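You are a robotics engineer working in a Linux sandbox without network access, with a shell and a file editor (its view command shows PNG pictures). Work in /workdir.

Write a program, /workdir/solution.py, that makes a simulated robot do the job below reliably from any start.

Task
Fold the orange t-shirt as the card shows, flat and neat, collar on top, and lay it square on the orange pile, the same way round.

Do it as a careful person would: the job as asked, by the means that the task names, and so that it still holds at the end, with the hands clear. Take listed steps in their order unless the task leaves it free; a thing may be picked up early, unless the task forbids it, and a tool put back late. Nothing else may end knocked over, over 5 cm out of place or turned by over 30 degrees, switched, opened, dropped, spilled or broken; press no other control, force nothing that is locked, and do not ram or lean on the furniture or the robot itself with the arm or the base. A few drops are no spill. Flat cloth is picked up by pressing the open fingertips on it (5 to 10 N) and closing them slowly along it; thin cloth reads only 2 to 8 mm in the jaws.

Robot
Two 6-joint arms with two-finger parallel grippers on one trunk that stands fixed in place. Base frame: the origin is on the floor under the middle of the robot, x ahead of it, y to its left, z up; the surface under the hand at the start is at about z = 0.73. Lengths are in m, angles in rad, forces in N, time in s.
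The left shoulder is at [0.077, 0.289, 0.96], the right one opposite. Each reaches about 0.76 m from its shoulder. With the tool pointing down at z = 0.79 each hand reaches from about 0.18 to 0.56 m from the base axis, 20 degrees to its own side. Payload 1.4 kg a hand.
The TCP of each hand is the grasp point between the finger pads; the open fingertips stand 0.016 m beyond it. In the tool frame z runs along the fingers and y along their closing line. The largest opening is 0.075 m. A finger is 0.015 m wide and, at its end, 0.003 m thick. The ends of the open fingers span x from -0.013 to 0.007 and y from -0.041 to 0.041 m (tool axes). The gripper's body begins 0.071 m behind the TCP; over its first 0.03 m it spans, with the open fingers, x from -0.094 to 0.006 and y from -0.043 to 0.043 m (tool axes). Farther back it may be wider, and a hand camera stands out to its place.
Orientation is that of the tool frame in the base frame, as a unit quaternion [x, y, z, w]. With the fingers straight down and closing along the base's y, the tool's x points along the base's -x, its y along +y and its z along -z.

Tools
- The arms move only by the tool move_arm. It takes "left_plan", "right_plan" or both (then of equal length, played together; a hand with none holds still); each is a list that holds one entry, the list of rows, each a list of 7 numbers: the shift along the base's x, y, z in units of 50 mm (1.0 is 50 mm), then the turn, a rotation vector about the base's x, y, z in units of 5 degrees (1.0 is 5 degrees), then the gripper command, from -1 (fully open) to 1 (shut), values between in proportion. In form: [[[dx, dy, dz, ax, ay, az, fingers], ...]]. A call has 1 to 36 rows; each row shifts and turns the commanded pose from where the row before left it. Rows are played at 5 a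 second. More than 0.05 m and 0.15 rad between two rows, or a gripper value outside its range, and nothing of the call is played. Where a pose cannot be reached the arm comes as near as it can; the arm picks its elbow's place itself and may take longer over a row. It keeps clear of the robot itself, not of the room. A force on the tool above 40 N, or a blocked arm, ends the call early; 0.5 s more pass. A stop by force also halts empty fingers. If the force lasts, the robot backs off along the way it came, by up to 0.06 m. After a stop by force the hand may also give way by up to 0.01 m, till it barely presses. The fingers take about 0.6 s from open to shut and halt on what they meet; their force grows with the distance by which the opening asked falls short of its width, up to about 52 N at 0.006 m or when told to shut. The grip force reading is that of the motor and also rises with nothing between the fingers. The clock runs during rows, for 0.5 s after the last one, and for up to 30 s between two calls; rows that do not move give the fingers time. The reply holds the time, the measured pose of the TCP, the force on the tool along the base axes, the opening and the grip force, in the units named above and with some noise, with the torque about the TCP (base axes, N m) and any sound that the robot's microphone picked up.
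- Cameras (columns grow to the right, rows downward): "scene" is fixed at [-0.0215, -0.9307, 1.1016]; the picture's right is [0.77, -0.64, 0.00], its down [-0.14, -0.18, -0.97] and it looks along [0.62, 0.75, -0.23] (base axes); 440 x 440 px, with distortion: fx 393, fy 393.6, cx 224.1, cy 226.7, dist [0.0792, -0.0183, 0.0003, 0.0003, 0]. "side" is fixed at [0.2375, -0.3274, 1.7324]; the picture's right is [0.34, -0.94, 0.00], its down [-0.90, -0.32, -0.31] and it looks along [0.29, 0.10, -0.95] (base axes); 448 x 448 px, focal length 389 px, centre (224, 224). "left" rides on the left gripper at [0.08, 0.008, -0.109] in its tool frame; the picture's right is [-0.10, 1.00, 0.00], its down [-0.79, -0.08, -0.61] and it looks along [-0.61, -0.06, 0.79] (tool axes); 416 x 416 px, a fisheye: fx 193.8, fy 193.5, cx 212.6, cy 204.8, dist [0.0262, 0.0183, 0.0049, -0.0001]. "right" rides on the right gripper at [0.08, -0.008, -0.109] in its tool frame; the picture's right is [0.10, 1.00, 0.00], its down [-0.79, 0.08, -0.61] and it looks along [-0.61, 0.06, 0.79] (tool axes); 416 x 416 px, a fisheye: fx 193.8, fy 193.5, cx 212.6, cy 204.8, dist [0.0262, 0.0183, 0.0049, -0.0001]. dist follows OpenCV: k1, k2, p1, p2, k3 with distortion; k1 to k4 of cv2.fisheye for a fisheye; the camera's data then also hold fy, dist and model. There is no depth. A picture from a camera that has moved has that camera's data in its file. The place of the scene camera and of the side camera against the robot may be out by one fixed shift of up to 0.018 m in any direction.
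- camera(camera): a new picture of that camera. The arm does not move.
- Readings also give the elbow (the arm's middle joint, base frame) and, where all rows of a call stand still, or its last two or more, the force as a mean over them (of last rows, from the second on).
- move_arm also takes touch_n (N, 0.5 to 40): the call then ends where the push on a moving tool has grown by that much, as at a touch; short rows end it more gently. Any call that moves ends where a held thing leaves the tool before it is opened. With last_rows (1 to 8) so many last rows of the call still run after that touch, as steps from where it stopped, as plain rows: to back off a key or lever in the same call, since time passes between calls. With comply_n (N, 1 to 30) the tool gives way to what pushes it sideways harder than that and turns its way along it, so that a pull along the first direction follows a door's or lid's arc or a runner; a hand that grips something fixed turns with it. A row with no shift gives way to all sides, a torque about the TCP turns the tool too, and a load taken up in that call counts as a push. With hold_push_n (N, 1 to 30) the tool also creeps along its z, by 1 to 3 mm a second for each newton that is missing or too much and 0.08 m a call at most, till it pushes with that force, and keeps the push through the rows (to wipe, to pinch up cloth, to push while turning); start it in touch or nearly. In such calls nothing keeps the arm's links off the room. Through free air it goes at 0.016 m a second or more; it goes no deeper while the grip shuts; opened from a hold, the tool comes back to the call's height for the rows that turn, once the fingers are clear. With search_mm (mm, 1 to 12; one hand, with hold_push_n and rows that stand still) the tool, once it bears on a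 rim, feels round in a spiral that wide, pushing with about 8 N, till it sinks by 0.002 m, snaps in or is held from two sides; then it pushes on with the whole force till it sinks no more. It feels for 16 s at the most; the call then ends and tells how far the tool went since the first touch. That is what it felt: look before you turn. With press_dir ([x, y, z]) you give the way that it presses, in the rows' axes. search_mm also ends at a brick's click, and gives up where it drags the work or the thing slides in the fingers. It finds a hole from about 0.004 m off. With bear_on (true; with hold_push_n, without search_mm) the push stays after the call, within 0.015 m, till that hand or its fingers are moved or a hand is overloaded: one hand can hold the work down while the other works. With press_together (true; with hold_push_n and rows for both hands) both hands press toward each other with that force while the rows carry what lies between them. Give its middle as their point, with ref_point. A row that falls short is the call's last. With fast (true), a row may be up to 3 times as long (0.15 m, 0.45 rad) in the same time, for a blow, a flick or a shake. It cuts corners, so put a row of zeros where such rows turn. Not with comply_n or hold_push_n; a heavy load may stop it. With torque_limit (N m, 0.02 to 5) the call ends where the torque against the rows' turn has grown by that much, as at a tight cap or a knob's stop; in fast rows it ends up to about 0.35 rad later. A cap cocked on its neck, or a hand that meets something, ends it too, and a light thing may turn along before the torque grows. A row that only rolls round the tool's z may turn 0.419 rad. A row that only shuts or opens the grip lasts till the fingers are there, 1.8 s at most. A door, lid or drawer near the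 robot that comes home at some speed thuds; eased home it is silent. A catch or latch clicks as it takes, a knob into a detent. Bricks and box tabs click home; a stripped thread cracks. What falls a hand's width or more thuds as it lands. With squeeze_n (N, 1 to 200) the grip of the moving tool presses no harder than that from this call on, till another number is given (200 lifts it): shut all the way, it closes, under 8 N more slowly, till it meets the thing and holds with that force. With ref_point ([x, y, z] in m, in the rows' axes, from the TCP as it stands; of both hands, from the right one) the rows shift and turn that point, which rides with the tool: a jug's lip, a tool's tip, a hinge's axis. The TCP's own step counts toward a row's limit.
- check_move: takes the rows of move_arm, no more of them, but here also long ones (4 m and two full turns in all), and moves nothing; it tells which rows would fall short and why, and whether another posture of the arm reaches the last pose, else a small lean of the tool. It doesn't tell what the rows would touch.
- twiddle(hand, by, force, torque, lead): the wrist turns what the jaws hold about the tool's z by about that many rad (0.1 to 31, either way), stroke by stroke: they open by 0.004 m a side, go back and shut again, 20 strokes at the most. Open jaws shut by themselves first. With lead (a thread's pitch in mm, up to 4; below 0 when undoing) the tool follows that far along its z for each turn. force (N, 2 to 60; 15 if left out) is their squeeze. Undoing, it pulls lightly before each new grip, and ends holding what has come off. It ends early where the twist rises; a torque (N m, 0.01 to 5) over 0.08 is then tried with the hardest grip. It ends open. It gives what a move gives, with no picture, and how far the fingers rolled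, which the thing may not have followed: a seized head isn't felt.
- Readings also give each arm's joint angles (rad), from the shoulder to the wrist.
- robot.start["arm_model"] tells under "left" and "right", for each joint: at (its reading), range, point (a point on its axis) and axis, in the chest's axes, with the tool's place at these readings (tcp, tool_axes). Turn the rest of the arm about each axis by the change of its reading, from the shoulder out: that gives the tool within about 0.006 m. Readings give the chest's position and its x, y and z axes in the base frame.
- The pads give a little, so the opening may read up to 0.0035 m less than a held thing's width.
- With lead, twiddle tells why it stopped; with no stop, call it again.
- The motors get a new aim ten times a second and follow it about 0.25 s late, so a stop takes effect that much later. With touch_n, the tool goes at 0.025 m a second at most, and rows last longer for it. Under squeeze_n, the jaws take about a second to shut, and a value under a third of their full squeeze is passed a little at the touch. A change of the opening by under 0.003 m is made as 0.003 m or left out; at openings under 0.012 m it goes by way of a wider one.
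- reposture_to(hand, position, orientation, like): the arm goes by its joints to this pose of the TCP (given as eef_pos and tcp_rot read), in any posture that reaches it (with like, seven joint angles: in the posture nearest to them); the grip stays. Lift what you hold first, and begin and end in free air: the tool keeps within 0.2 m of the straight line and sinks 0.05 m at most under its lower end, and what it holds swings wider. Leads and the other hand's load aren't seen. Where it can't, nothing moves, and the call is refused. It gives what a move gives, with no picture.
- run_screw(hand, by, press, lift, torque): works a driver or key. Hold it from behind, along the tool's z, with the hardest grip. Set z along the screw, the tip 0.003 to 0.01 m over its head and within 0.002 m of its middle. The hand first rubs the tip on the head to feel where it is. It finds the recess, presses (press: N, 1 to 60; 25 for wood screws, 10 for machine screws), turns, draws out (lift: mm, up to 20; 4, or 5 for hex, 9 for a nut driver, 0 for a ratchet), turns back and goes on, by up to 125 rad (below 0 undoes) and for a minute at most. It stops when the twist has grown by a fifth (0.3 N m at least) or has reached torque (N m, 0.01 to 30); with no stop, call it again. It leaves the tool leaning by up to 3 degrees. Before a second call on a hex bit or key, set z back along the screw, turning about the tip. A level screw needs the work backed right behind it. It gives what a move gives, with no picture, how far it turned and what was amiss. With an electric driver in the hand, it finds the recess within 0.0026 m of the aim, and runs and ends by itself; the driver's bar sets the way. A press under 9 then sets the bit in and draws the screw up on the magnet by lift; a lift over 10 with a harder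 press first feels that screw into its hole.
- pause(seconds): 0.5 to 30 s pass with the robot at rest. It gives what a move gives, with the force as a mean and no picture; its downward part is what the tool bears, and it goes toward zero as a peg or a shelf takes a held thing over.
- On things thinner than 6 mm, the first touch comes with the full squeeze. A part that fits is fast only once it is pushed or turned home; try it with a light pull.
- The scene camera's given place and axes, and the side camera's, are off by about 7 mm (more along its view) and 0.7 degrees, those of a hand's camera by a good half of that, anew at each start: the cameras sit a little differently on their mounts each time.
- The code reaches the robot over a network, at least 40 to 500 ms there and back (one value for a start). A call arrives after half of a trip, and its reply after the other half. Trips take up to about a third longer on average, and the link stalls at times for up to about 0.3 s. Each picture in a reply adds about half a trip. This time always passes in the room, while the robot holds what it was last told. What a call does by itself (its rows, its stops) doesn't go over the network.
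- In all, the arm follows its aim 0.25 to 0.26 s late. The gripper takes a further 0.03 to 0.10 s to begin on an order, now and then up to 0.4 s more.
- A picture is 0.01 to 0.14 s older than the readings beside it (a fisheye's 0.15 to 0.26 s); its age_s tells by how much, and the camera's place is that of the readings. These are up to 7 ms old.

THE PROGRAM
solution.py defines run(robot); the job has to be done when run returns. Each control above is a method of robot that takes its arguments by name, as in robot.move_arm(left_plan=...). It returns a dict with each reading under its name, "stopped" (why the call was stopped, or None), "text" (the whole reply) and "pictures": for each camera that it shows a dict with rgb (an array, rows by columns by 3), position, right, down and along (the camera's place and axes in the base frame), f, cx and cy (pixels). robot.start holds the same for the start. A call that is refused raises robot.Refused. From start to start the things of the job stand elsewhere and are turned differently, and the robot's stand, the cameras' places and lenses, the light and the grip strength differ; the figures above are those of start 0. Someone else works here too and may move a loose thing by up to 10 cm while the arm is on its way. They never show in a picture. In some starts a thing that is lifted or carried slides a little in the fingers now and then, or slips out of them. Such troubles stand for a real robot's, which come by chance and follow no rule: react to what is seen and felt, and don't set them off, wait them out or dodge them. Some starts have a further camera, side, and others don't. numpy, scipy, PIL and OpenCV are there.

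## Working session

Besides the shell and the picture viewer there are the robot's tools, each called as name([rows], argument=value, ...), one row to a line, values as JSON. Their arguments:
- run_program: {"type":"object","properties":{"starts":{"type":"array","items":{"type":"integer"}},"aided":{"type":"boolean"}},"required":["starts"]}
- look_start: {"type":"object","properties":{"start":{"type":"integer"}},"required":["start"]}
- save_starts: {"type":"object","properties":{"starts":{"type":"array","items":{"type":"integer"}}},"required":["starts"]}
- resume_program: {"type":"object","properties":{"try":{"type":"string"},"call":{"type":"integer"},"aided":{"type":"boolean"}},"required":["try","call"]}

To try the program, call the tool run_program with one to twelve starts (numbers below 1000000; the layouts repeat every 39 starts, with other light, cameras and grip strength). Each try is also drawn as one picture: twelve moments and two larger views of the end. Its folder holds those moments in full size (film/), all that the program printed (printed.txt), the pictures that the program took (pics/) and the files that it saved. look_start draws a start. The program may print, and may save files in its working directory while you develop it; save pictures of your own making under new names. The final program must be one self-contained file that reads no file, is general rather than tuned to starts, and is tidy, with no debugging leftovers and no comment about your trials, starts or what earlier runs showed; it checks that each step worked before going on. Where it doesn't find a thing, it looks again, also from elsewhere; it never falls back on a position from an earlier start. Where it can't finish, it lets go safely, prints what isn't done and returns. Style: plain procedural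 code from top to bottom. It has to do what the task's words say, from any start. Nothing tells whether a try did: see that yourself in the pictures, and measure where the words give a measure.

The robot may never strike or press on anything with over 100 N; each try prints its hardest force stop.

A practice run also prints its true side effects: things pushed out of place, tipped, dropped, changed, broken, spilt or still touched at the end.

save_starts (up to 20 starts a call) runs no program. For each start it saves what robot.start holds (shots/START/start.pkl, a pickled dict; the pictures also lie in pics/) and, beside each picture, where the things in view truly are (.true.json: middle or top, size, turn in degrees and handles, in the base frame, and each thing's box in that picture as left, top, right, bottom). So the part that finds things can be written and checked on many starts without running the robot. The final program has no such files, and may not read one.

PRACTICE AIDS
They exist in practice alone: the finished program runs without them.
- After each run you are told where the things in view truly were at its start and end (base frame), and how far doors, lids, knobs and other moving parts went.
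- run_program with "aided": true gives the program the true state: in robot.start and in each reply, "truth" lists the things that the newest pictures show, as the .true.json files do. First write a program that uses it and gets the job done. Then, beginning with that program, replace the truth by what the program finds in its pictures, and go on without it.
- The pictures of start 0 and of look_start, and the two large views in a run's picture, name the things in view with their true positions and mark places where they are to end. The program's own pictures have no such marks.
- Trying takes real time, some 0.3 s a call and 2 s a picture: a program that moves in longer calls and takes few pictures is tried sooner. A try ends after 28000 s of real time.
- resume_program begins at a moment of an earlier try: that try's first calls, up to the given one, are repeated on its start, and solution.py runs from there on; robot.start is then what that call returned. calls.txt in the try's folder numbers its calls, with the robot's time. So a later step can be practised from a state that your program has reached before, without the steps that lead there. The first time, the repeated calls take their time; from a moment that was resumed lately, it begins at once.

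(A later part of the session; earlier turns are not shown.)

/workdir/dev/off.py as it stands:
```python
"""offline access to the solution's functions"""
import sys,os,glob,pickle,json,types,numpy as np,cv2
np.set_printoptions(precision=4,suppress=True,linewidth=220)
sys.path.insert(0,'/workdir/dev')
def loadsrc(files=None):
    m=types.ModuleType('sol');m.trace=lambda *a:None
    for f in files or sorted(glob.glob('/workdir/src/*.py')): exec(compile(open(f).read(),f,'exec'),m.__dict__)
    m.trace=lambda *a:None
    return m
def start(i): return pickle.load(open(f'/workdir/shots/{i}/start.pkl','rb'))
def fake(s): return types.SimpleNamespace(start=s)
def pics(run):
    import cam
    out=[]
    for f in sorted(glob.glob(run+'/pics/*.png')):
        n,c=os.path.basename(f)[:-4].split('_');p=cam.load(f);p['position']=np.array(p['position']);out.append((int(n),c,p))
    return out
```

```bash
cd /workdir && cat src/b_hands.py && cat dev/harness.py && cat dev/e8.py
```

```text
# ---------------------------------------------------------------- looking and handling

def at_height(xy, z):
    return np.array([xy[0], xy[1], z])


def facing(hand, lean=0.0, yaw=0.0):
    """Closing along x with the camera outboard, leaning toward the other hand, then turned by yaw (degrees)."""
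    return tool(yaw - 90 * SIDE[hand], lean, yaw - 90 * SIDE[hand])


def level(hand, xy, R, z=TABLE + CLOTH):
    """R, tilted about its closing line as far as it takes to reach a place with both fingertips level."""
    return reachable(hand, at_height(xy, z), R, [R[:, 1], -R[:, 1]])


def survey():
    """Look at the flat shirt from many postures and learn the arms' errors from its outline."""
    move({hand: [((0.36, 0.17 * SIDE[hand], 0.99), tool(0, 10), WIDEST)] for hand in HANDS}, rest=3)
    views = take(*HANDS)
    frame, cover = spot(views, OUTLINE, np.radians(np.arange(-180, 180, 6)))
    middle = np.clip(placed(frame, [0.25, 0])[1], -0.1, 0.1)
    for x, y, z, yaw, tilt, toward in ((0.31, 0.12, 0.84, 0, 0, 0), (0.43, 0.16, 0.86, 45, 12, -20),
                                      (0.56, 0.17, 1.05, 0, 50, -10), (0.58, 0.13, 0.86, -15, 35, -15),
                                      (0.46, 0.24, 0.88, -45, 0, 0), (0.31, 0.17, 0.87, -95, 0, 0),
                                      (0.42, 0.19, 0.97, -90, 15, -90)):
        move({hand: [((x, middle + s * y, z), tool(s * yaw, tilt, s * toward))] for hand, s in SIDE.items()}, rest=3)
        views += take(*HANDS)
    frame, misses = calibrate(views, frame)
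    note('survey', frame, cover, np.round(np.array(misses) * 1e3, 1), *[S.error[h] for h in HANDS])
    return frame, views


def raised(hand, z=0.82):
    """A waypoint straight above the fingertips."""
    return at_height(where(hand)[0], max(where(hand)[0][2], z)), None, None, 0


def look(centre):
    """Pictures of both hands from above a place on the table."""
    x = np.clip(centre[0], 0.3, 0.5)
    move({hand: [raised(hand), ((x, centre[1] + 0.19 * s, 0.97), facing(hand, 15), WIDEST)] for hand, s in SIDE.items()},
         speed=0.24, rest=3)
    return take(*HANDS)


def touch_down(grips, opening, push):
    """Set the fingertips down at their (place, orientation) and press."""
    move({hand: [(tip + 0.08 * UP, R, opening, 0), (tip + 0.035 * UP,), (tip + 0.018 * UP,), (tip + 0.013 * UP,)]
          for hand, (tip, R) in grips.items()}, rest=1)
    settle(grips, 0.004, 1)
    move({hand: [(tip + 0.006 * UP,), (tip,), (None, None, None, push)] for hand, (tip, R) in grips.items()}, rest=1)


def holding(hands):
    return all(width(hand) > 0.0012 for hand in hands)


def pinch(grips, opening, push=7):
    """Press the open fingertips on the cloth, close them slowly along it and lift; tell whether all hands hold it."""
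    touch_down(grips, opening, push)
    note('DOWN', [(h, np.round((where(h)[0] - grips[h][0]) * 1e3).tolist()) for h in grips])
    play({hand: [(S.aim[hand][0] - 0.0004 * (k % 2) * UP, S.aim[hand][1], w)
                 for k, w in enumerate([*np.linspace(opening, 0, 6)[1:], 0, 0, 0], 1)] for hand in grips})
    note('PINCH', [(h, np.round((where(h)[0] - grips[h][0]) * 1e3).tolist(), width(h), S.now[h + '_finger_force']) for h in grips])
    start = {hand: where(hand)[0] for hand in grips}
    move({hand: [(tip, None, 0, 2), (tip + 0.002 * UP, None, 0, 0), (tip + 0.006 * UP,), (tip + 0.018 * UP,)]
          for hand, tip in start.items()}, rest=1)
    note('HELD', [(h, width(h), S.now[h + '_finger_force']) for h in grips])
    return holding(grips)


def let_go(hands, onward, opening=0.04, sweep=0.0):
    """Open with the trailing finger at rest, let it sweep the pinched edge onward, and lift the fingers clear."""
    paths = {}
    for hand in hands:
        tip, R = S.goal[hand][:2]
        aside = R[:, 1] * np.sign(R[:, 1] @ onward) * opening / 2
        end = tip + aside + sweep * np.asarray(onward)
        paths[hand] = [(tip + t * aside, R, t * opening, 0) for t in (0.35, 0.7, 1)] + [(end,), (end + 0.01 * UP,), (end + 0.06 * UP,)]
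    move(paths, speed=0.09 if sweep > 0.02 else 0.15)


def frame_at(centre, angle, local_centre):
    return np.r_[np.asarray(centre) - spin2(angle) @ local_centre, angle]


def slide(frame, middle, stops, spots, z, lean=0.0):
    """Slide the cloth under shut fingertips at its spots (place, orientation), its middle going through stops."""
    def pose(hand, at):
        spot, R = spots[hand]
        inward = turn([-SIDE[hand] * np.radians(lean), 0, 0])
        return at_height(placed(at, spot), z), inward @ turn((at[2] - frame[2]) * UP) @ R

    touch_down({hand: pose(hand, frame) for hand in spots}, 0, 4)
    last, frames = np.r_[placed(frame, middle), frame[2]], []
    for stop in np.array(stops):
        count = int(np.ceil(abs(stop[2] - last[2]) / 0.125 + 0.001))
        frames += [frame_at((x, y), angle, middle) for x, y, angle in np.linspace(last, stop, count + 1)[1:]]
        last = stop
    move({hand: [pose(hand, at) for at in frames] for hand in spots}, speed=0.18, rest=1)
    tips = {hand: at_height(where(hand)[0], z) for hand in spots}
    move({hand: [(tip + 0.005 * UP, None, None, 0), (tip + 0.04 * UP,), (tip + [0, 0.05 * SIDE[hand], 0.07],)]
          for hand, tip in tips.items()})
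    return frames[-1]


def locate(views, outline, guess, z=TABLE + CLOTH):
    """The frame of an outline that should lie near a guess, how well it covers the cloth, and the cloth's rim."""
    centre = placed(guess, (outline.min(0) + outline.max(0)) / 2)
    frame, cover = spot(views, outline, guess[2] + np.radians(np.arange(-40, 41, 4)), z,
                        lambda xy: np.linalg.norm(xy - centre, axis=-1) < 0.15)
    points = rim_of(views, z)
    return refine(points, outline, frame), cover, points


def crossing(one, other):
    """Where two lines, each given by two points, cross."""
    return one[0] + np.linalg.solve(np.array([one[1] - one[0], other[0] - other[1]]).T, other[0] - one[0])[0] * (one[1] - one[0])


# ---- dev harness
import os,re,time,pickle,builtins
np.set_printoptions(precision=4,suppress=True,linewidth=220)
LOG=open('log.txt','w');T0=time.time()
_m=re.search(r'start(\d+)',os.getcwd());START=int(_m.group(1)) if _m else -1
def note(*a): builtins.print(*a,file=LOG,flush=True)
REC=[]
def trace(steps):
    REC.append((dict(S.aim),{k:v for k,v in S.now.items() if k not in('pictures','truth')}));pickle.dump(REC,open('rec.pkl','wb'))
    r=S.now;notes=[l[:200] for l in r['text'].split('\n') if 'reach' in l or 'sound' in l.lower() or 'short' in l]
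    note('  t=%.1f w=%.0f'%(r['time'],time.time()-T0),*['%s %s err%s F%s w%.4f'%(h[0],where(h)[0],np.round((where(h)[0]-S.goal[h][0])*1e3).astype(int),np.round(r[h+'_force']).astype(int),r[h+'_grip_width']) for h in steps],r['stopped'] or '',*notes)
NPIC=[0]
def save(name,im):
    NPIC[0]+=1;cv2.imwrite('v%02d_%s.jpg'%(NPIC[0],name),im[:,:,::-1],[1,92])
def composite(views,z=TABLE+CLOTH,x=(0.1,0.8),y=(-0.6,0.5),res=0.0015,marks=()):
    xy=grid(x[0],x[1],y[0],y[1],res)[::-1,::-1];P=np.concatenate([xy,np.full(xy.shape[:2]+(1,),z)],-1)
    tot=np.zeros(xy.shape[:2]+(3,));W=np.zeros(xy.shape[:2])
    for v in views:
        d=P-eye(v)[0];w=(1.0001-sample(v,v.hidden.astype(np.float32),P))*(d[...,2]/(d**2).sum(-1))**8
        tot+=w[...,None]*sample(v,v.picture['rgb'],P);W+=w
    im=(tot/W[...,None]).astype(np.uint8).copy();o=im.copy()
    px=lambda p:(int(round((xy[0,0,1]-p[1])/res)),int(round((xy[0,0,0]-p[0])/res)))
    for g in np.arange(-1,1,0.1):
        cv2.line(o,px((g,1)),px((g,-1)),(0,255,255),1);cv2.line(o,px((0,g)),px((1,g)),(0,255,255),1)
    im=cv2.addWeighted(im,0.8,o,0.2,0)
    for g in np.arange(-1,1,0.1):
        cv2.putText(im,'%.1f'%g,(2,px((g,0))[1]),0,0.4,(0,0,255),1);cv2.putText(im,'%.1f'%g,(px((0,g))[0],12),0,0.4,(0,0,255),1)
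    for m in marks:
        m=np.atleast_2d(m)
        if len(m)==1: cv2.circle(im,px(m[0]),3,(0,255,0),1)
        else: cv2.polylines(im,[np.array([px(p) for p in m])],True,(0,0,255),1)
    return im
def snap(name,*cams):
    for c in cams:
        try: r=S.robot.camera(camera=c)
        except Exception as e: continue
        save(name+'_'+c,r['pictures'][c]['rgb'])
    truth(r)
def truth(r):
    for t in r.get('truth',[]):
        if t['name']=='orange t-shirt': note('   truth',{k:v for k,v in t.items() if k not in('name','box')})
def overview(name,c=(0.45,0),**k):
    V=look(c);save(name,composite(V,**k));return V
DRY=False
def seq(*W): return {h:[w[h] for w in W] for h in W[0]}
HALF_WIDTH=0.103
def cut(outline,lo,hi):
    return np.c_[outline[:,0],np.clip(outline[:,1],lo,hi)]
def folded(lo,hi):
    pts=[(0,min(hi,0.182))]+[p for p in OUTLINE if lo<p[1]<hi and p[0]>0.01]+[(0,max(lo,-0.182))]
    if hi<0.18: pts.insert(1,(0.474,hi))
    if lo>-0.18: pts.insert(-1,(0.474,lo))
    return np.array(pts)
def rect(u0,u1,w): return np.array([(u0,w),(u1,w),(u1,-w),(u0,-w)])
PILE=rect(-0.1145,0.1145,0.102)
def line(pts,a,b,gate=0.03):
    e=None if DRY else edge(pts,a,b,gate)
    if e is None and not DRY: note('NOEDGE',a,b)
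    return np.array([a,b],float) if e is None else e
def see(name,outline,guess,z=TABLE+CLOTH):
    mid=(outline.min(0)+outline.max(0))/2
    V=look(placed(guess,mid))
    if DRY: return guess,None
    f,cover,pts=locate(V,outline,guess,z);note('SEE',name,'guess',guess,'found',f,'cover %.2f'%cover)
    c=placed(f,mid);r=0.33 if len(outline)>4 else 0.2
    save(name,composite(V,z,x=(c[0]-r,c[0]+r),y=(c[1]-r,c[1]+r),res=r/250,marks=[placed(f,outline)]));snap(name,'scene')
    pts=local_to(f,pts);return f,pts[np.abs(outline_distance(outline,pts))<0.06]
def pile_views(pile):
    V=[]
    for d,yaw in(((0.06,0),0),((0.0,-0.06),-90)):
        p=at_height(pile[:2]+d,0.985)
        move({'right':[raised('right',0.9),(p,tool(yaw,0),WIDEST)]},rest=3);V+=take('right')
    return V
def edge_views(pile):
    V=[]
    for d,yaw in(((-0.105,0),0),((0,0.1),-70),((0.115,0),0),((0,-0.1),40)):
        R=tool(yaw,0);cam=at_height(placed(pile,d),1.03)
        for _ in range(2):
            tip=cam-R@(S.mount['right'][0]-TIP);R=reachable('right',tip,tool(yaw,0))
        move({'right':[raised('right',0.88),(tip,R,WIDEST)]},rest=3);V+=take('right')
    return V
def grab(name,grips,opening,inward,push=7):
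    for k in range(3):
        G={h:(p+0.005*k*np.asarray(inward),R) for h,(p,R) in grips.items()}
        if pinch(G,opening+0.004*k,push): return k
        note('MISSED',name,k)
        move({h:[(G[h][0]+0.006*UP,),(None,None,opening),(G[h][0]+0.04*UP,)] for h in G},speed=0.1)
    raise Failed(name)
def far_hold(tip,angle):
    options=sorted([(l+0.5*more,l,more) for l in range(42,81,3) for more in(10,20,30)])
    return max([facing('left',l,angle+more) for _,l,more in options],key=lambda R:min(room('left',tip,R),0.02))
def run(robot):
    begin(robot)
    order=[9,12,14,8,15,19,0,10,3,11,1,16];i=order.index(START)
    mode='F' if START in(9,14,3,1) else 'O';j=[s for s in order if (s in(9,14,3,1))==(mode=='F')].index(START)
    xe=[0.695,0.68][i%2]
    HW=0.1015 if mode=='O' else [0.093,0.097][j%2];vA=-(HW+0.008)
    swH,eH=[(0.03,-0.014),(0.045,-0.018),(0.03,-0.006)][i%3]
    if mode=='O': inset,w=[(-0.01,0.05),(0.003,0.05),(0.003,0.04),(-0.005,0.06)][j%4];swF=[0.0,0.02][j//4];side=0.021
    else: inset,w=-0.015,0.05;swF=0;side=[0.012,0.018][j//2]
    note('VAR',mode,'xe',xe,'HW',HW,'hem',swH,eH,'final',inset,w,swF,side)
    frame,views=survey();c0=frame[1];h0=frame[0]
    if DRY: pile=DRYPILE
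    else:
        pile,cover=spot(views,PILE,np.radians(np.arange(-44,45,4)),0.76,lambda xy:outline_distance(OUTLINE,local_to(frame,xy.reshape(-1,2))).reshape(xy.shape[:2])>0.08);note('pile0',pile,cover)
    q=-np.pi/2;yc=min(c0+0.095,0.18)
    g=slide(frame,(0.25,0),[(0.47,c0+0.085,q*0.3),(0.475,c0+0.09,q*0.7),(0.475,yc,q-0.07)],{'left':((0.11,0.14),tool(0)),'right':((0.39,-0.15),tool(90))},0.733)
    f,pts=see('turned',OUTLINE,g)
    uh=crossing(line(pts,(0,-0.16),(0,0.0),0.02),np.array([(0,vA),(1,vA)]))[0];us_=crossing(line(pts,(0.486,-0.078),(0.451,-0.169),0.02),np.array([(0,vA),(1,vA)]))[0]
    grab('A',{h:(at_height(placed(f,[u,vA]),0.733),facing(h)) for h,u in(('left',uh+0.012),('right',us_-0.014))},0.04,(0,0,0))
    yy=np.linalg.norm((where('left')[0]-where('right')[0])[:2])/2+0.003;xp=placed(f,[0.25,vA])[0]
    def wp(x,z,tilt,*r): return {h:((x,yc+0.013+s*yy,z),tool(-s*90,tilt),*r) for h,s in SIDE.items()}
    move(seq(wp(xp,0.79,0,0,0),wp(xp+0.02,0.95,10),wp(0.33,1.09,28),wp(0.29,1.14,33),wp(0.27,1.15,35),wp(0.262,1.15,35)),speed=0.18,rest=11)
    move(seq(wp(0.275,1.135,33),wp(0.355,1.085,25),wp(0.52,0.935,17),wp(xe-0.05,0.81,30),wp(xe-0.005,0.757,38),wp(xe,0.75,39)),speed=0.2)
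    move({h:[(S.goal[h][0]+z*UP,None,0.03,0) for z in(0.0005,0.001,0.0015,0.002,0.07)] for h in HANDS},speed=0.18)
    f,pts=see('flipped',folded(-1,HW+0.002),frame_at((xe+0.015-HW,yc),q,(0.25,0)))
    A=line(pts,(0.04,HW),(0.42,HW));B=line(pts,(0.02,-0.182),(0.26,-0.182),0.04);Hm=line(pts,(0,-0.16),(0,0.08));Nk=line(pts,(0.485,-0.03),(0.485,0.03),0.025)
    if DRY: tip=np.array([0.383,-0.285])
    else:
        near=pts[np.linalg.norm(pts-[0.37,-0.27],axis=1)<0.07];sc=near@[0.236,-0.972];tip=near[sc>sc.max()-0.003].mean(0)
    corner=crossing(B,Hm);note('foldA',A.ravel(),'sideB',B.ravel(),'hem',Hm.ravel(),'tip',tip,'neck',Nk.ravel())
    wB=0.034
    P={'left':corner+[0.013,0.0+wB/2],'right':tip+[-0.005,0.002+wB/2]}
    out=at_height(spin2(f[2])@[0,1],0)
    k=grab('B',{h:(at_height(placed(f,P[h]),0.733),facing(h,0,np.degrees(f[2]-q))) for h in HANDS},wB,out)
    P={h:local_to(f,where(h)[0][:2]) for h in HANDS};wB+=0.004*k
    flat={'left':P['left'],'right':P['right']+np.clip(np.array([Nk[:,0].mean()-0.101,-0.279])-tip,[-0.015,-0.008],[0.015,0.008])}
    Lb={h:crossing(A,np.array([(P[h][0],0),(P[h][0],1)]))[1]-2*HW-0.002 for h in HANDS}
    R0={h:S.goal[h][1] for h in HANDS};tilt={'left':25,'right':37};top={'left':0.747,'right':0.753}
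    def pt(h,a,b,z0,t):
        r=Lb[h]-flat[h][1]-wB/2
        return at_height(placed(f,[flat[h][0],Lb[h]+a*r+b[0]]),z0+b[1]*r),turn(np.radians(-t*tilt[h])*np.cross(UP,out))@R0[h]
    move({h:[(at_height(placed(f,P[h]+[0,0.004]),0.754),None,0,0),pt(h,-0.6,(-0.004,0.42),0.742,0),pt(h,0,(0.004,0.92),0.74,0.2),pt(h,0.55,(-0.002,0.5),0.75,0.6),pt(h,1,(-0.014,0),top[h]+0.006,1),pt(h,1,(-0.012,0),top[h],1)] for h in HANDS},speed=0.14,rest=1)
    let_go(HANDS,out,0.05,0.045);O=folded(-HW,HW)
    f,pts=see('sides',O,f,0.737)
    note('edges',line(pts,(0.04,HW),(0.44,HW)).ravel(),line(pts,(0.04,-HW),(0.44,-HW)).ravel())
    cF=np.clip(c0-0.01,-0.02,0.06)
    g=slide(f,(0.25,0),[(0.49,(yc+cF)/2+0.01,q/2),(0.485,cF,0.05)],{'left':((0.07,0.0),tool(-90)),'right':((0.42,-0.06),tool(0))},0.736,20)
    f,pts=see('strip',O,g,0.737)
    El,Er,Hm,Nk=line(pts,(0.02,HW),(0.44,HW)),line(pts,(0.02,-HW),(0.44,-HW)),line(pts,(0,-0.08),(0,0.08)),line(pts,(0.485,-0.03),(0.485,0.03),0.02)
    note('strip',El.ravel(),Er.ravel(),Hm.ravel(),Nk.ravel())
    yaw=np.degrees(f[2]);C={'left':crossing(El,Hm),'right':crossing(Er,Hm)};neck=Nk[:,0].mean();wH=0.036
    out=at_height(spin2(f[2])@[1,0],0)
    k=grab('H',{h:(at_height(placed(f,C[h]+[0.002+wH/2,-s*0.017]),0.736),facing(h,33,yaw)) for h,s in SIDE.items()},wH,out,6)
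    G={h:local_to(f,where(h)[0][:2]) for h in HANDS}
    half=np.linalg.norm(G['left']-G['right'])/2+0.003;v0=(G['left'][1]+G['right'][1])/2;v1=(El[1,1]+Er[1,1])/2
    fold=neck-(0.227 if mode=='O' else 0.222);off=(C['left'][1]+C['right'][1])/2-v0
    def wp(a,b,k,z,tilt,*r):
        o={}
        for h,s in SIDE.items():
            free=fold-0.007-G[h][0]-wH/2
            o[h]=(at_height(placed(f,[fold+a*free+b,v0+(a+1)/2*(v1-off-v0)+s*half]),z+k*free),turn(np.radians(-tilt)*np.array([0,1,0]))@facing(h,33,yaw),*r)
        return o
    move(seq(wp(-0.93,-0.015,0.12,0.745,0,0,0),wp(-0.5,-0.005,0.55,0.74,0),wp(-0.05,0,1,0.731,3),wp(0.1,0,1,0.731,6),wp(0.55,0,0.55,0.745,22),wp(1,eH,0,0.768,45)),speed=0.17,rest=1)
    snap('Hdown','scene')
    let_go(HANDS,out,0.04,swH)
    O=rect(0,0.236,HW+0.002)
    def packet(name,g):
        f,pts=see(name,O,g,0.741)
        E=[line(pts,O[i]*.85+O[(i+1)%4]*.15,O[i]*.15+O[(i+1)%4]*.85) for i in range(4)];note(name,np.round(E,3).tolist());return f,E,pts
    note('neck before',placed(f,[neck,v1]),'fold',placed(f,[fold,v1]))
    f,E,pts=packet('packet',np.r_[placed(f,[fold,v1]),f[2]])
    yP=max(pile[1]+0.30,-0.06);mid=(0.115,0);a0=f[2];c=placed(f,mid);xP=0.365 if mode=='F' else 0.395
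    def spots(f,first):
        out={}
        for h,s in SIDE.items():
            d=spin2(np.radians(first))@[0,s*max(HW-0.008,0.088)];out[h]=(local_to(f,placed(f,mid)+d),facing(h,29,first-15))
        return out
    f=slide(f,mid,[(0.44,(c[1]+yP)/2,a0-0.15),(xP+0.015,yP,a0-np.radians(87))],spots(f,43),0.74)
    f=slide(f,mid,[(xP,yP,np.radians(-174))],spots(f,43),0.74)
    f,E,pts=packet('round',f)
    al=np.degrees(f[2])%360-180
    move({'left':[((0.36,0.25,0.95),facing('left',25,al))]})
    V=pile_views(pile)
    if not DRY:
        pile=refine(rim_of(V,0.76),PILE,pile);note('PILE',pile,np.degrees(pile[2])-90)
    def hold(h,a,l=40): return facing('left',l,a) if h=='left' else tool(a-90,16,a+90)
    T=pile.copy();aT=np.degrees(T[2]);ahead=at_height(spin2(T[2])@[1,0],0)
    def wp(fr,u,z,l=40,v=0): return {h:(at_height(placed(fr,[u,v+s*half]),z),hold(h,np.degrees(fr[2]),l),0,0) for h,s in SIDE.items()}
    if mode=='F':
        C={'left':crossing(E[2],E[3]),'right':crossing(E[0],E[3])};along=unit(C['right']-C['left'])
        move({'right':[(at_height(placed(f,C['right']),0.93),hold('right',al))]})
        grab('F',{h:(at_height(placed(f,C[h]+[inset+w/2,0]+s*side*along),0.738),hold(h,al)) for h,s in SIDE.items()},w,at_height(spin2(f[2])@[1,0],0),8)
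        half=np.linalg.norm((where('left')[0]-where('right')[0])[:2])/2+0.003
        F=np.r_[(where('left')[0]+where('right')[0])[:2]/2,np.radians(al)]
        off=local_to(f,F[:2])[1]-(C['left'][1]+C['right'][1])/2
        us=0.1;ue=-0.089;zt=1.002
        while room('left',wp(T,us,zt,60,-off)['left'][0],reachable('left',*wp(T,us,zt,60,-off)['left'][:2]))<0.006: T[1]+=0.003
        note('SHIFT',T[1]-pile[1],'half',half,'off',off)
        M=(F+np.r_[placed(T,[us,0]),T[2]])/2
        def lay(t,k,l): return wp(T,us+t*(ue-us),0.798+k*(zt-0.798),l,-off)
        move(seq(wp(F,-0.01,0.80),wp(F,-0.04,0.90),wp(F,-0.06,0.99,45),wp(F,-0.06,zt+0.035,50),
                 wp(M,-0.01,zt+0.035,55),wp(T,us,zt+0.035,60,-off+0.03),wp(T,us+0.004,zt+0.032,60,-off+0.008),wp(T,us+0.004,zt+0.03,60,-off)),speed=0.15,rest=2);snap('carry','scene')
        move(seq(lay(0.0,1,60),lay(0.27,0.82,60),lay(0.62,0.5,55),lay(0.88,0.2,50),lay(1,0,45)),speed=0.12,rest=1);snap('laid','scene')
        let_go(HANDS,-ahead,0.04,swF)
    else:
        V={'left':crossing(E[2],np.array([(0.17,0),(0.17,1)]))[1],'right':crossing(E[0],np.array([(0.17,0),(0.17,1)]))[1]};vm=(V['left']+V['right'])/2
        vL=HW-side;ue=0.118-0.003-(inset+w)+0.002;us=-0.116
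        def end(): return at_height(placed(T,[ue,vL]),0.797)
        while room('left',end(),far_hold(end(),aT))<0.006 and vL>0.06: vL-=0.003
        while room('left',end(),far_hold(end(),aT))<0.006: T[1]+=0.002
        C={}
        for h,v in(('left',vm-vL),('right',vm+HW-side)):
            near=np.zeros((0,2)) if DRY else pts[(np.abs(pts[:,1]-v)<0.008)&(pts[:,0]>0.2)]
            C[h]=np.array([np.median(near[:,0]) if len(near) else 0.232,v])
        note('CORNERS',C,'vL',vL,'SHIFT',T[1]-pile[1])
        inward=at_height(spin2(f[2])@[-1,0],0);dip=turn(np.radians(-6 if inset<0 else 0)*np.cross(UP,inward))
        move({'right':[(at_height(placed(f,C['right']),0.93),hold('right',al))]})
        grab('O',{h:(at_height(placed(f,C[h]-[inset+w/2,0]),0.737),dip@hold(h,al)) for h in HANDS},w,inward,8)
        half=np.linalg.norm((where('left')[0]-where('right')[0])[:2])/2+0.002
        F=np.r_[(where('left')[0]+where('right')[0])[:2]/2,np.radians(al)]
        off=local_to(f,F[:2])[1]-vm;zt=0.972
        note('half',half,'off',off)
        M=(F+np.r_[placed(T,[us,0]),T[2]])/2
        def lay(t,k,tilt):
            W=wp(T,us+t*(ue-us),0.797+k*(zt-0.797),60,-off)
            if t>0.5: W['left']=(W['left'][0],far_hold(end(),aT),0,0)
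            W['right']=(W['right'][0],turn(np.radians(-tilt)*np.cross(UP,ahead))@W['right'][1],0,0);return W
        move(seq(wp(F,0.01,0.80),wp(F,0.04,0.88),wp(F,0.09,0.95,45),wp(F,0.09,zt+0.035,50),
                 wp(M,0.03,zt+0.035,55),wp(T,us+0.005,zt+0.035,60,-off+0.03),wp(T,us,zt+0.032,60,-off+0.008),wp(T,us,zt+0.03,60,-off)),speed=0.13,rest=4);snap('carry','scene','right')
        settle(HANDS,0.004,1)
        move(seq(lay(0.0,1,0),lay(0.27,0.82,3),lay(0.62,0.5,10),lay(0.88,0.2,20),lay(1,0,25)),speed=0.12,rest=1);snap('laid','scene')
        let_go(HANDS,unit(ahead+[0,0.3,0]),0.05,swF)
    move({'left':[(where('left')[0]+[0.0 if mode=='O' else 0.05,0.1,0.06],facing('left',55)),((0.36,0.2,0.97),facing('left',25))]})
    V=edge_views(pile)
    if not DRY: save('end',composite(V,0.778,x=(pile[0]-.18,pile[0]+.18),y=(pile[1]-.18,pile[1]+.18),res=0.0008,marks=[placed(pile,rect(-0.122,0.122,0.1075))]));snap('end','scene')
```

```bash
cd /workdir && cat dev/sh.sh dev/tl.py dev/mock.py dev/build.sh
```

```text
#!/bin/bash
# sh.sh run name out [cols size]
cd /workdir; python3 dev/sheet.py ${4:-4} ${5:-450} $(for d in $(ls -d runs/$1_start* | sort -V); do ls $d/v*_$2.jpg 2>/dev/null; done); cp /tmp/s.png /tmp/$3.png
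"""truth records of a run, by the picture saved before them"""
import sys,glob,re,ast,numpy as np
sys.path.insert(0,'/workdir/dev');import truths
np.set_printoptions(precision=3,suppress=True,linewidth=250)
def load(d):
    T=[ast.literal_eval(l.split('truth',1)[1].strip()) for l in open(d+'/log.txt') if l.startswith('   truth')]
    names=[re.match(r'.*v\d+_(.*)_scene.jpg',f).group(1) for f in sorted(glob.glob(d+'/v*_scene.jpg'))]
    return dict(zip(names,T))
def runs(r): return sorted(glob.glob('/workdir/runs/%s_start*'%r),key=lambda d:int(d.split('start')[1]))
def var(d): return [l.strip()[4:] for l in open(d+'/log.txt') if l.startswith('VAR')][0]
def inpile(n,P):
    t=truths.pile(n)[0];a=np.radians(t['yaw']+90);P=np.atleast_2d(np.array(P,float));R=np.array([[np.cos(a),-np.sin(a)],[np.sin(a),np.cos(a)]])
    return np.round(np.c_[(P[:,:2]-t['centre'][:2])@R,P[:,2]-0.771]*1000).astype(int).tolist()
if __name__=='__main__':
    for d in runs(sys.argv[1]):
        n=int(d.split('start')[1]);T=load(d);print(n,var(d))
        for k in sys.argv[2:]:
            t=T.get(k)
            if not t: continue
            f=(lambda P:inpile(n,P)) if k in('carry','laid','end') else (lambda P:np.round(np.atleast_2d(P)*1000).astype(int).tolist())
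            print('   ',k,'corn',str(f(t['corners'])).replace(' ',''),'own',str(f(t['own_corners'])).replace(' ',''),'neck',f(t['neck'])[0],'top',t['top_z'])
"""dry run of solution.py on an ideal robot: prints the room to limits for each call"""
import sys;sys.path.insert(0,'/workdir/dev')
from off import *
import gap as GAP
from scipy.spatial.transform import Rotation as Rot
class Mock:
    class Refused(Exception): pass
    def __init__(s,m,n):
        s.m=m;s.start=start(n);s.r=dict(s.start);s.aim={h:(np.array(s.r[h+'_eef_pos']),Rot.from_quat(s.r[h+'_tcp_rot']).as_matrix()) for h in m.HANDS};s.n=0
    def move_arm(s,**k):
        m=s.m;s.r=dict(s.r,stopped=None,text='');out=[]
        A=dict(s.aim);gm=(9,)
        for i in range(len(list(k.values())[0][0])):
            for h in m.HANDS:
                if h+'_plan' in k: r=k[h+'_plan'][0][i];A[h]=A[h][0]+np.array(r[:3])*.05,m.turn(np.radians(r[3:6])*5)@A[h][1]
            g=GAP.gap(m,A);g=(g[0]-(0.04 if 'fore' in g or 'upper' in g else 0),)+g[1:];gm=min(gm,g)
        if gm[0]<0.02: out.append('GAP %.3f %s %s t=%.0f'%(*gm,s.r['time']))
        for h in m.HANDS:
            if h+'_plan' not in k: continue
            rows=k[h+'_plan'][0];p,R=s.aim[h];rm=9;cz=9;pl=9
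            for r in rows:
                assert np.linalg.norm(r[:3])<=1 and np.linalg.norm(r[3:6])*5<=8.59
                p=p+np.array(r[:3])*.05;R=m.turn(np.radians(r[3:6])*5)@R;rm=min(rm,m.chain(h,p,R)[2])
                c=p+R@[0.08,0,-0.109];cz=min(cz,c[2])
                if c[2]<0.91: pl=min(pl,c[0])
            s.aim[h]=p,R;s.r[h+'_eef_pos']=p;s.r[h+'_tcp_rot']=Rot.from_matrix(R).as_quat();s.r[h+'_finger_force']=50;s.r[h+'_grip_width']=max(0.003,(1-rows[-1][6])/2*.075)
            if rm<0.005 or cz<0.765 or pl<0.19: out.append('%s to %s room %.3f camz %.3f camx %.3f'%(h,m.S.goal[h][0],rm,cz,pl))
        s.r['time']+=0.2*len(rows)+0.8;s.n+=1;assert len(rows)<=36
        if out: print('  call',s.n,*out)
        return s.r
    def camera(s,camera): return s.start
    def pause(s,seconds): s.r['time']+=seconds;return s.r
def dry(n,frame=None):
    os.makedirs('/tmp/dry_start%d'%n,exist_ok=True);os.chdir('/tmp/dry_start%d'%n)
    m=types.ModuleType('sol');exec(compile(open('/workdir/solution.py').read(),'solution.py','exec'),m.__dict__)
    t=json.load(open(glob.glob('/workdir/shots/%d/pics/*scene.true.json'%(n%39))[0]))['things'];t=[x for x in t if x['name']=='orange t-shirt'][0]
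    fr=np.array([t['neck'][0]-0.484,t['neck'][1],0]);m.survey=lambda:(fr,[]);m.save=lambda *a:0;m.DRY=True;import truths;tp=truths.pile(n)[0];m.DRYPILE=np.r_[tp['centre'][:2],np.radians(tp['yaw']+90)];m.trace=lambda *a:0;m.take=lambda *a:[]
    r=Mock(m,n%39);print('start',n,fr);m.run(r);print('  time %.0f calls %d'%(r.r['time'],r.n))
if __name__=='__main__':
    for n in sys.argv[1:]: dry(int(n))
#!/bin/bash
# usage: build.sh experiment.py
cd /workdir; cat src/*.py dev/harness.py dev/$1 > solution.py; python3 -c "import ast;ast.parse(open('/workdir/solution.py').read())"
```

```bash
cd /workdir && ls runs | tail -14 && ls runs/013_start0 && dev/sh.sh 013 flipped a 4 450 && dev/sh.sh 011 flipped b 4 450 && dev/sh.sh 013 end c 4 450; cat dev/sheet.py
```

```text
012_start8
012_start9
013_start0
013_start1
013_start10
013_start11
013_start12
013_start14
013_start15
013_start16
013_start19
013_start3
013_start8
013_start9
calls.txt
film
film.png
log.txt
pics
printed.txt
rec.pkl
solution.py
v01_turned.jpg
v02_turned_scene.jpg
v03_flipped.jpg
v04_flipped_scene.jpg
v05_sides.jpg
v06_sides_scene.jpg
v07_strip.jpg
v08_strip_scene.jpg
v09_Hdown_scene.jpg
v10_packet.jpg
v11_packet_scene.jpg
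v12_round.jpg
v13_round_scene.jpg
v14_carry_scene.jpg
v15_carry_right.jpg
v16_laid_scene.jpg
v17_end.jpg
v18_end_scene.jpg
import sys,cv2,numpy as np,os,re
def sheet(files,out,cols=4,size=480):
    ims=[]
    for f in files:
        im=cv2.imread(f);s=size/im.shape[1];im=cv2.resize(im,None,fx=s,fy=s,interpolation=cv2.INTER_CUBIC if s>1 else cv2.INTER_AREA)[:,:size]
        m=re.search(r'start(\d+)',f);t=(m.group(1)+':' if m else '')+os.path.basename(f)[:-4]
        cv2.putText(im,t,(25,30),0,0.55,(0,0,0),4);cv2.putText(im,t,(25,30),0,0.55,(0,255,255),1);ims.append(im)
    rows=[]
    for i in range(0,len(ims),cols):
        r=ims[i:i+cols];H=max(x.shape[0] for x in r);c=np.zeros((H,size*cols,3),np.uint8)
        for k,x in enumerate(r): c[:x.shape[0],k*size:k*size+x.shape[1]]=x
        rows.append(c)
    cv2.imwrite(out,np.vstack(rows))
if __name__=='__main__':
    sheet(sys.argv[3:],'/tmp/s.png',int(sys.argv[1]),int(sys.argv[2]))
```

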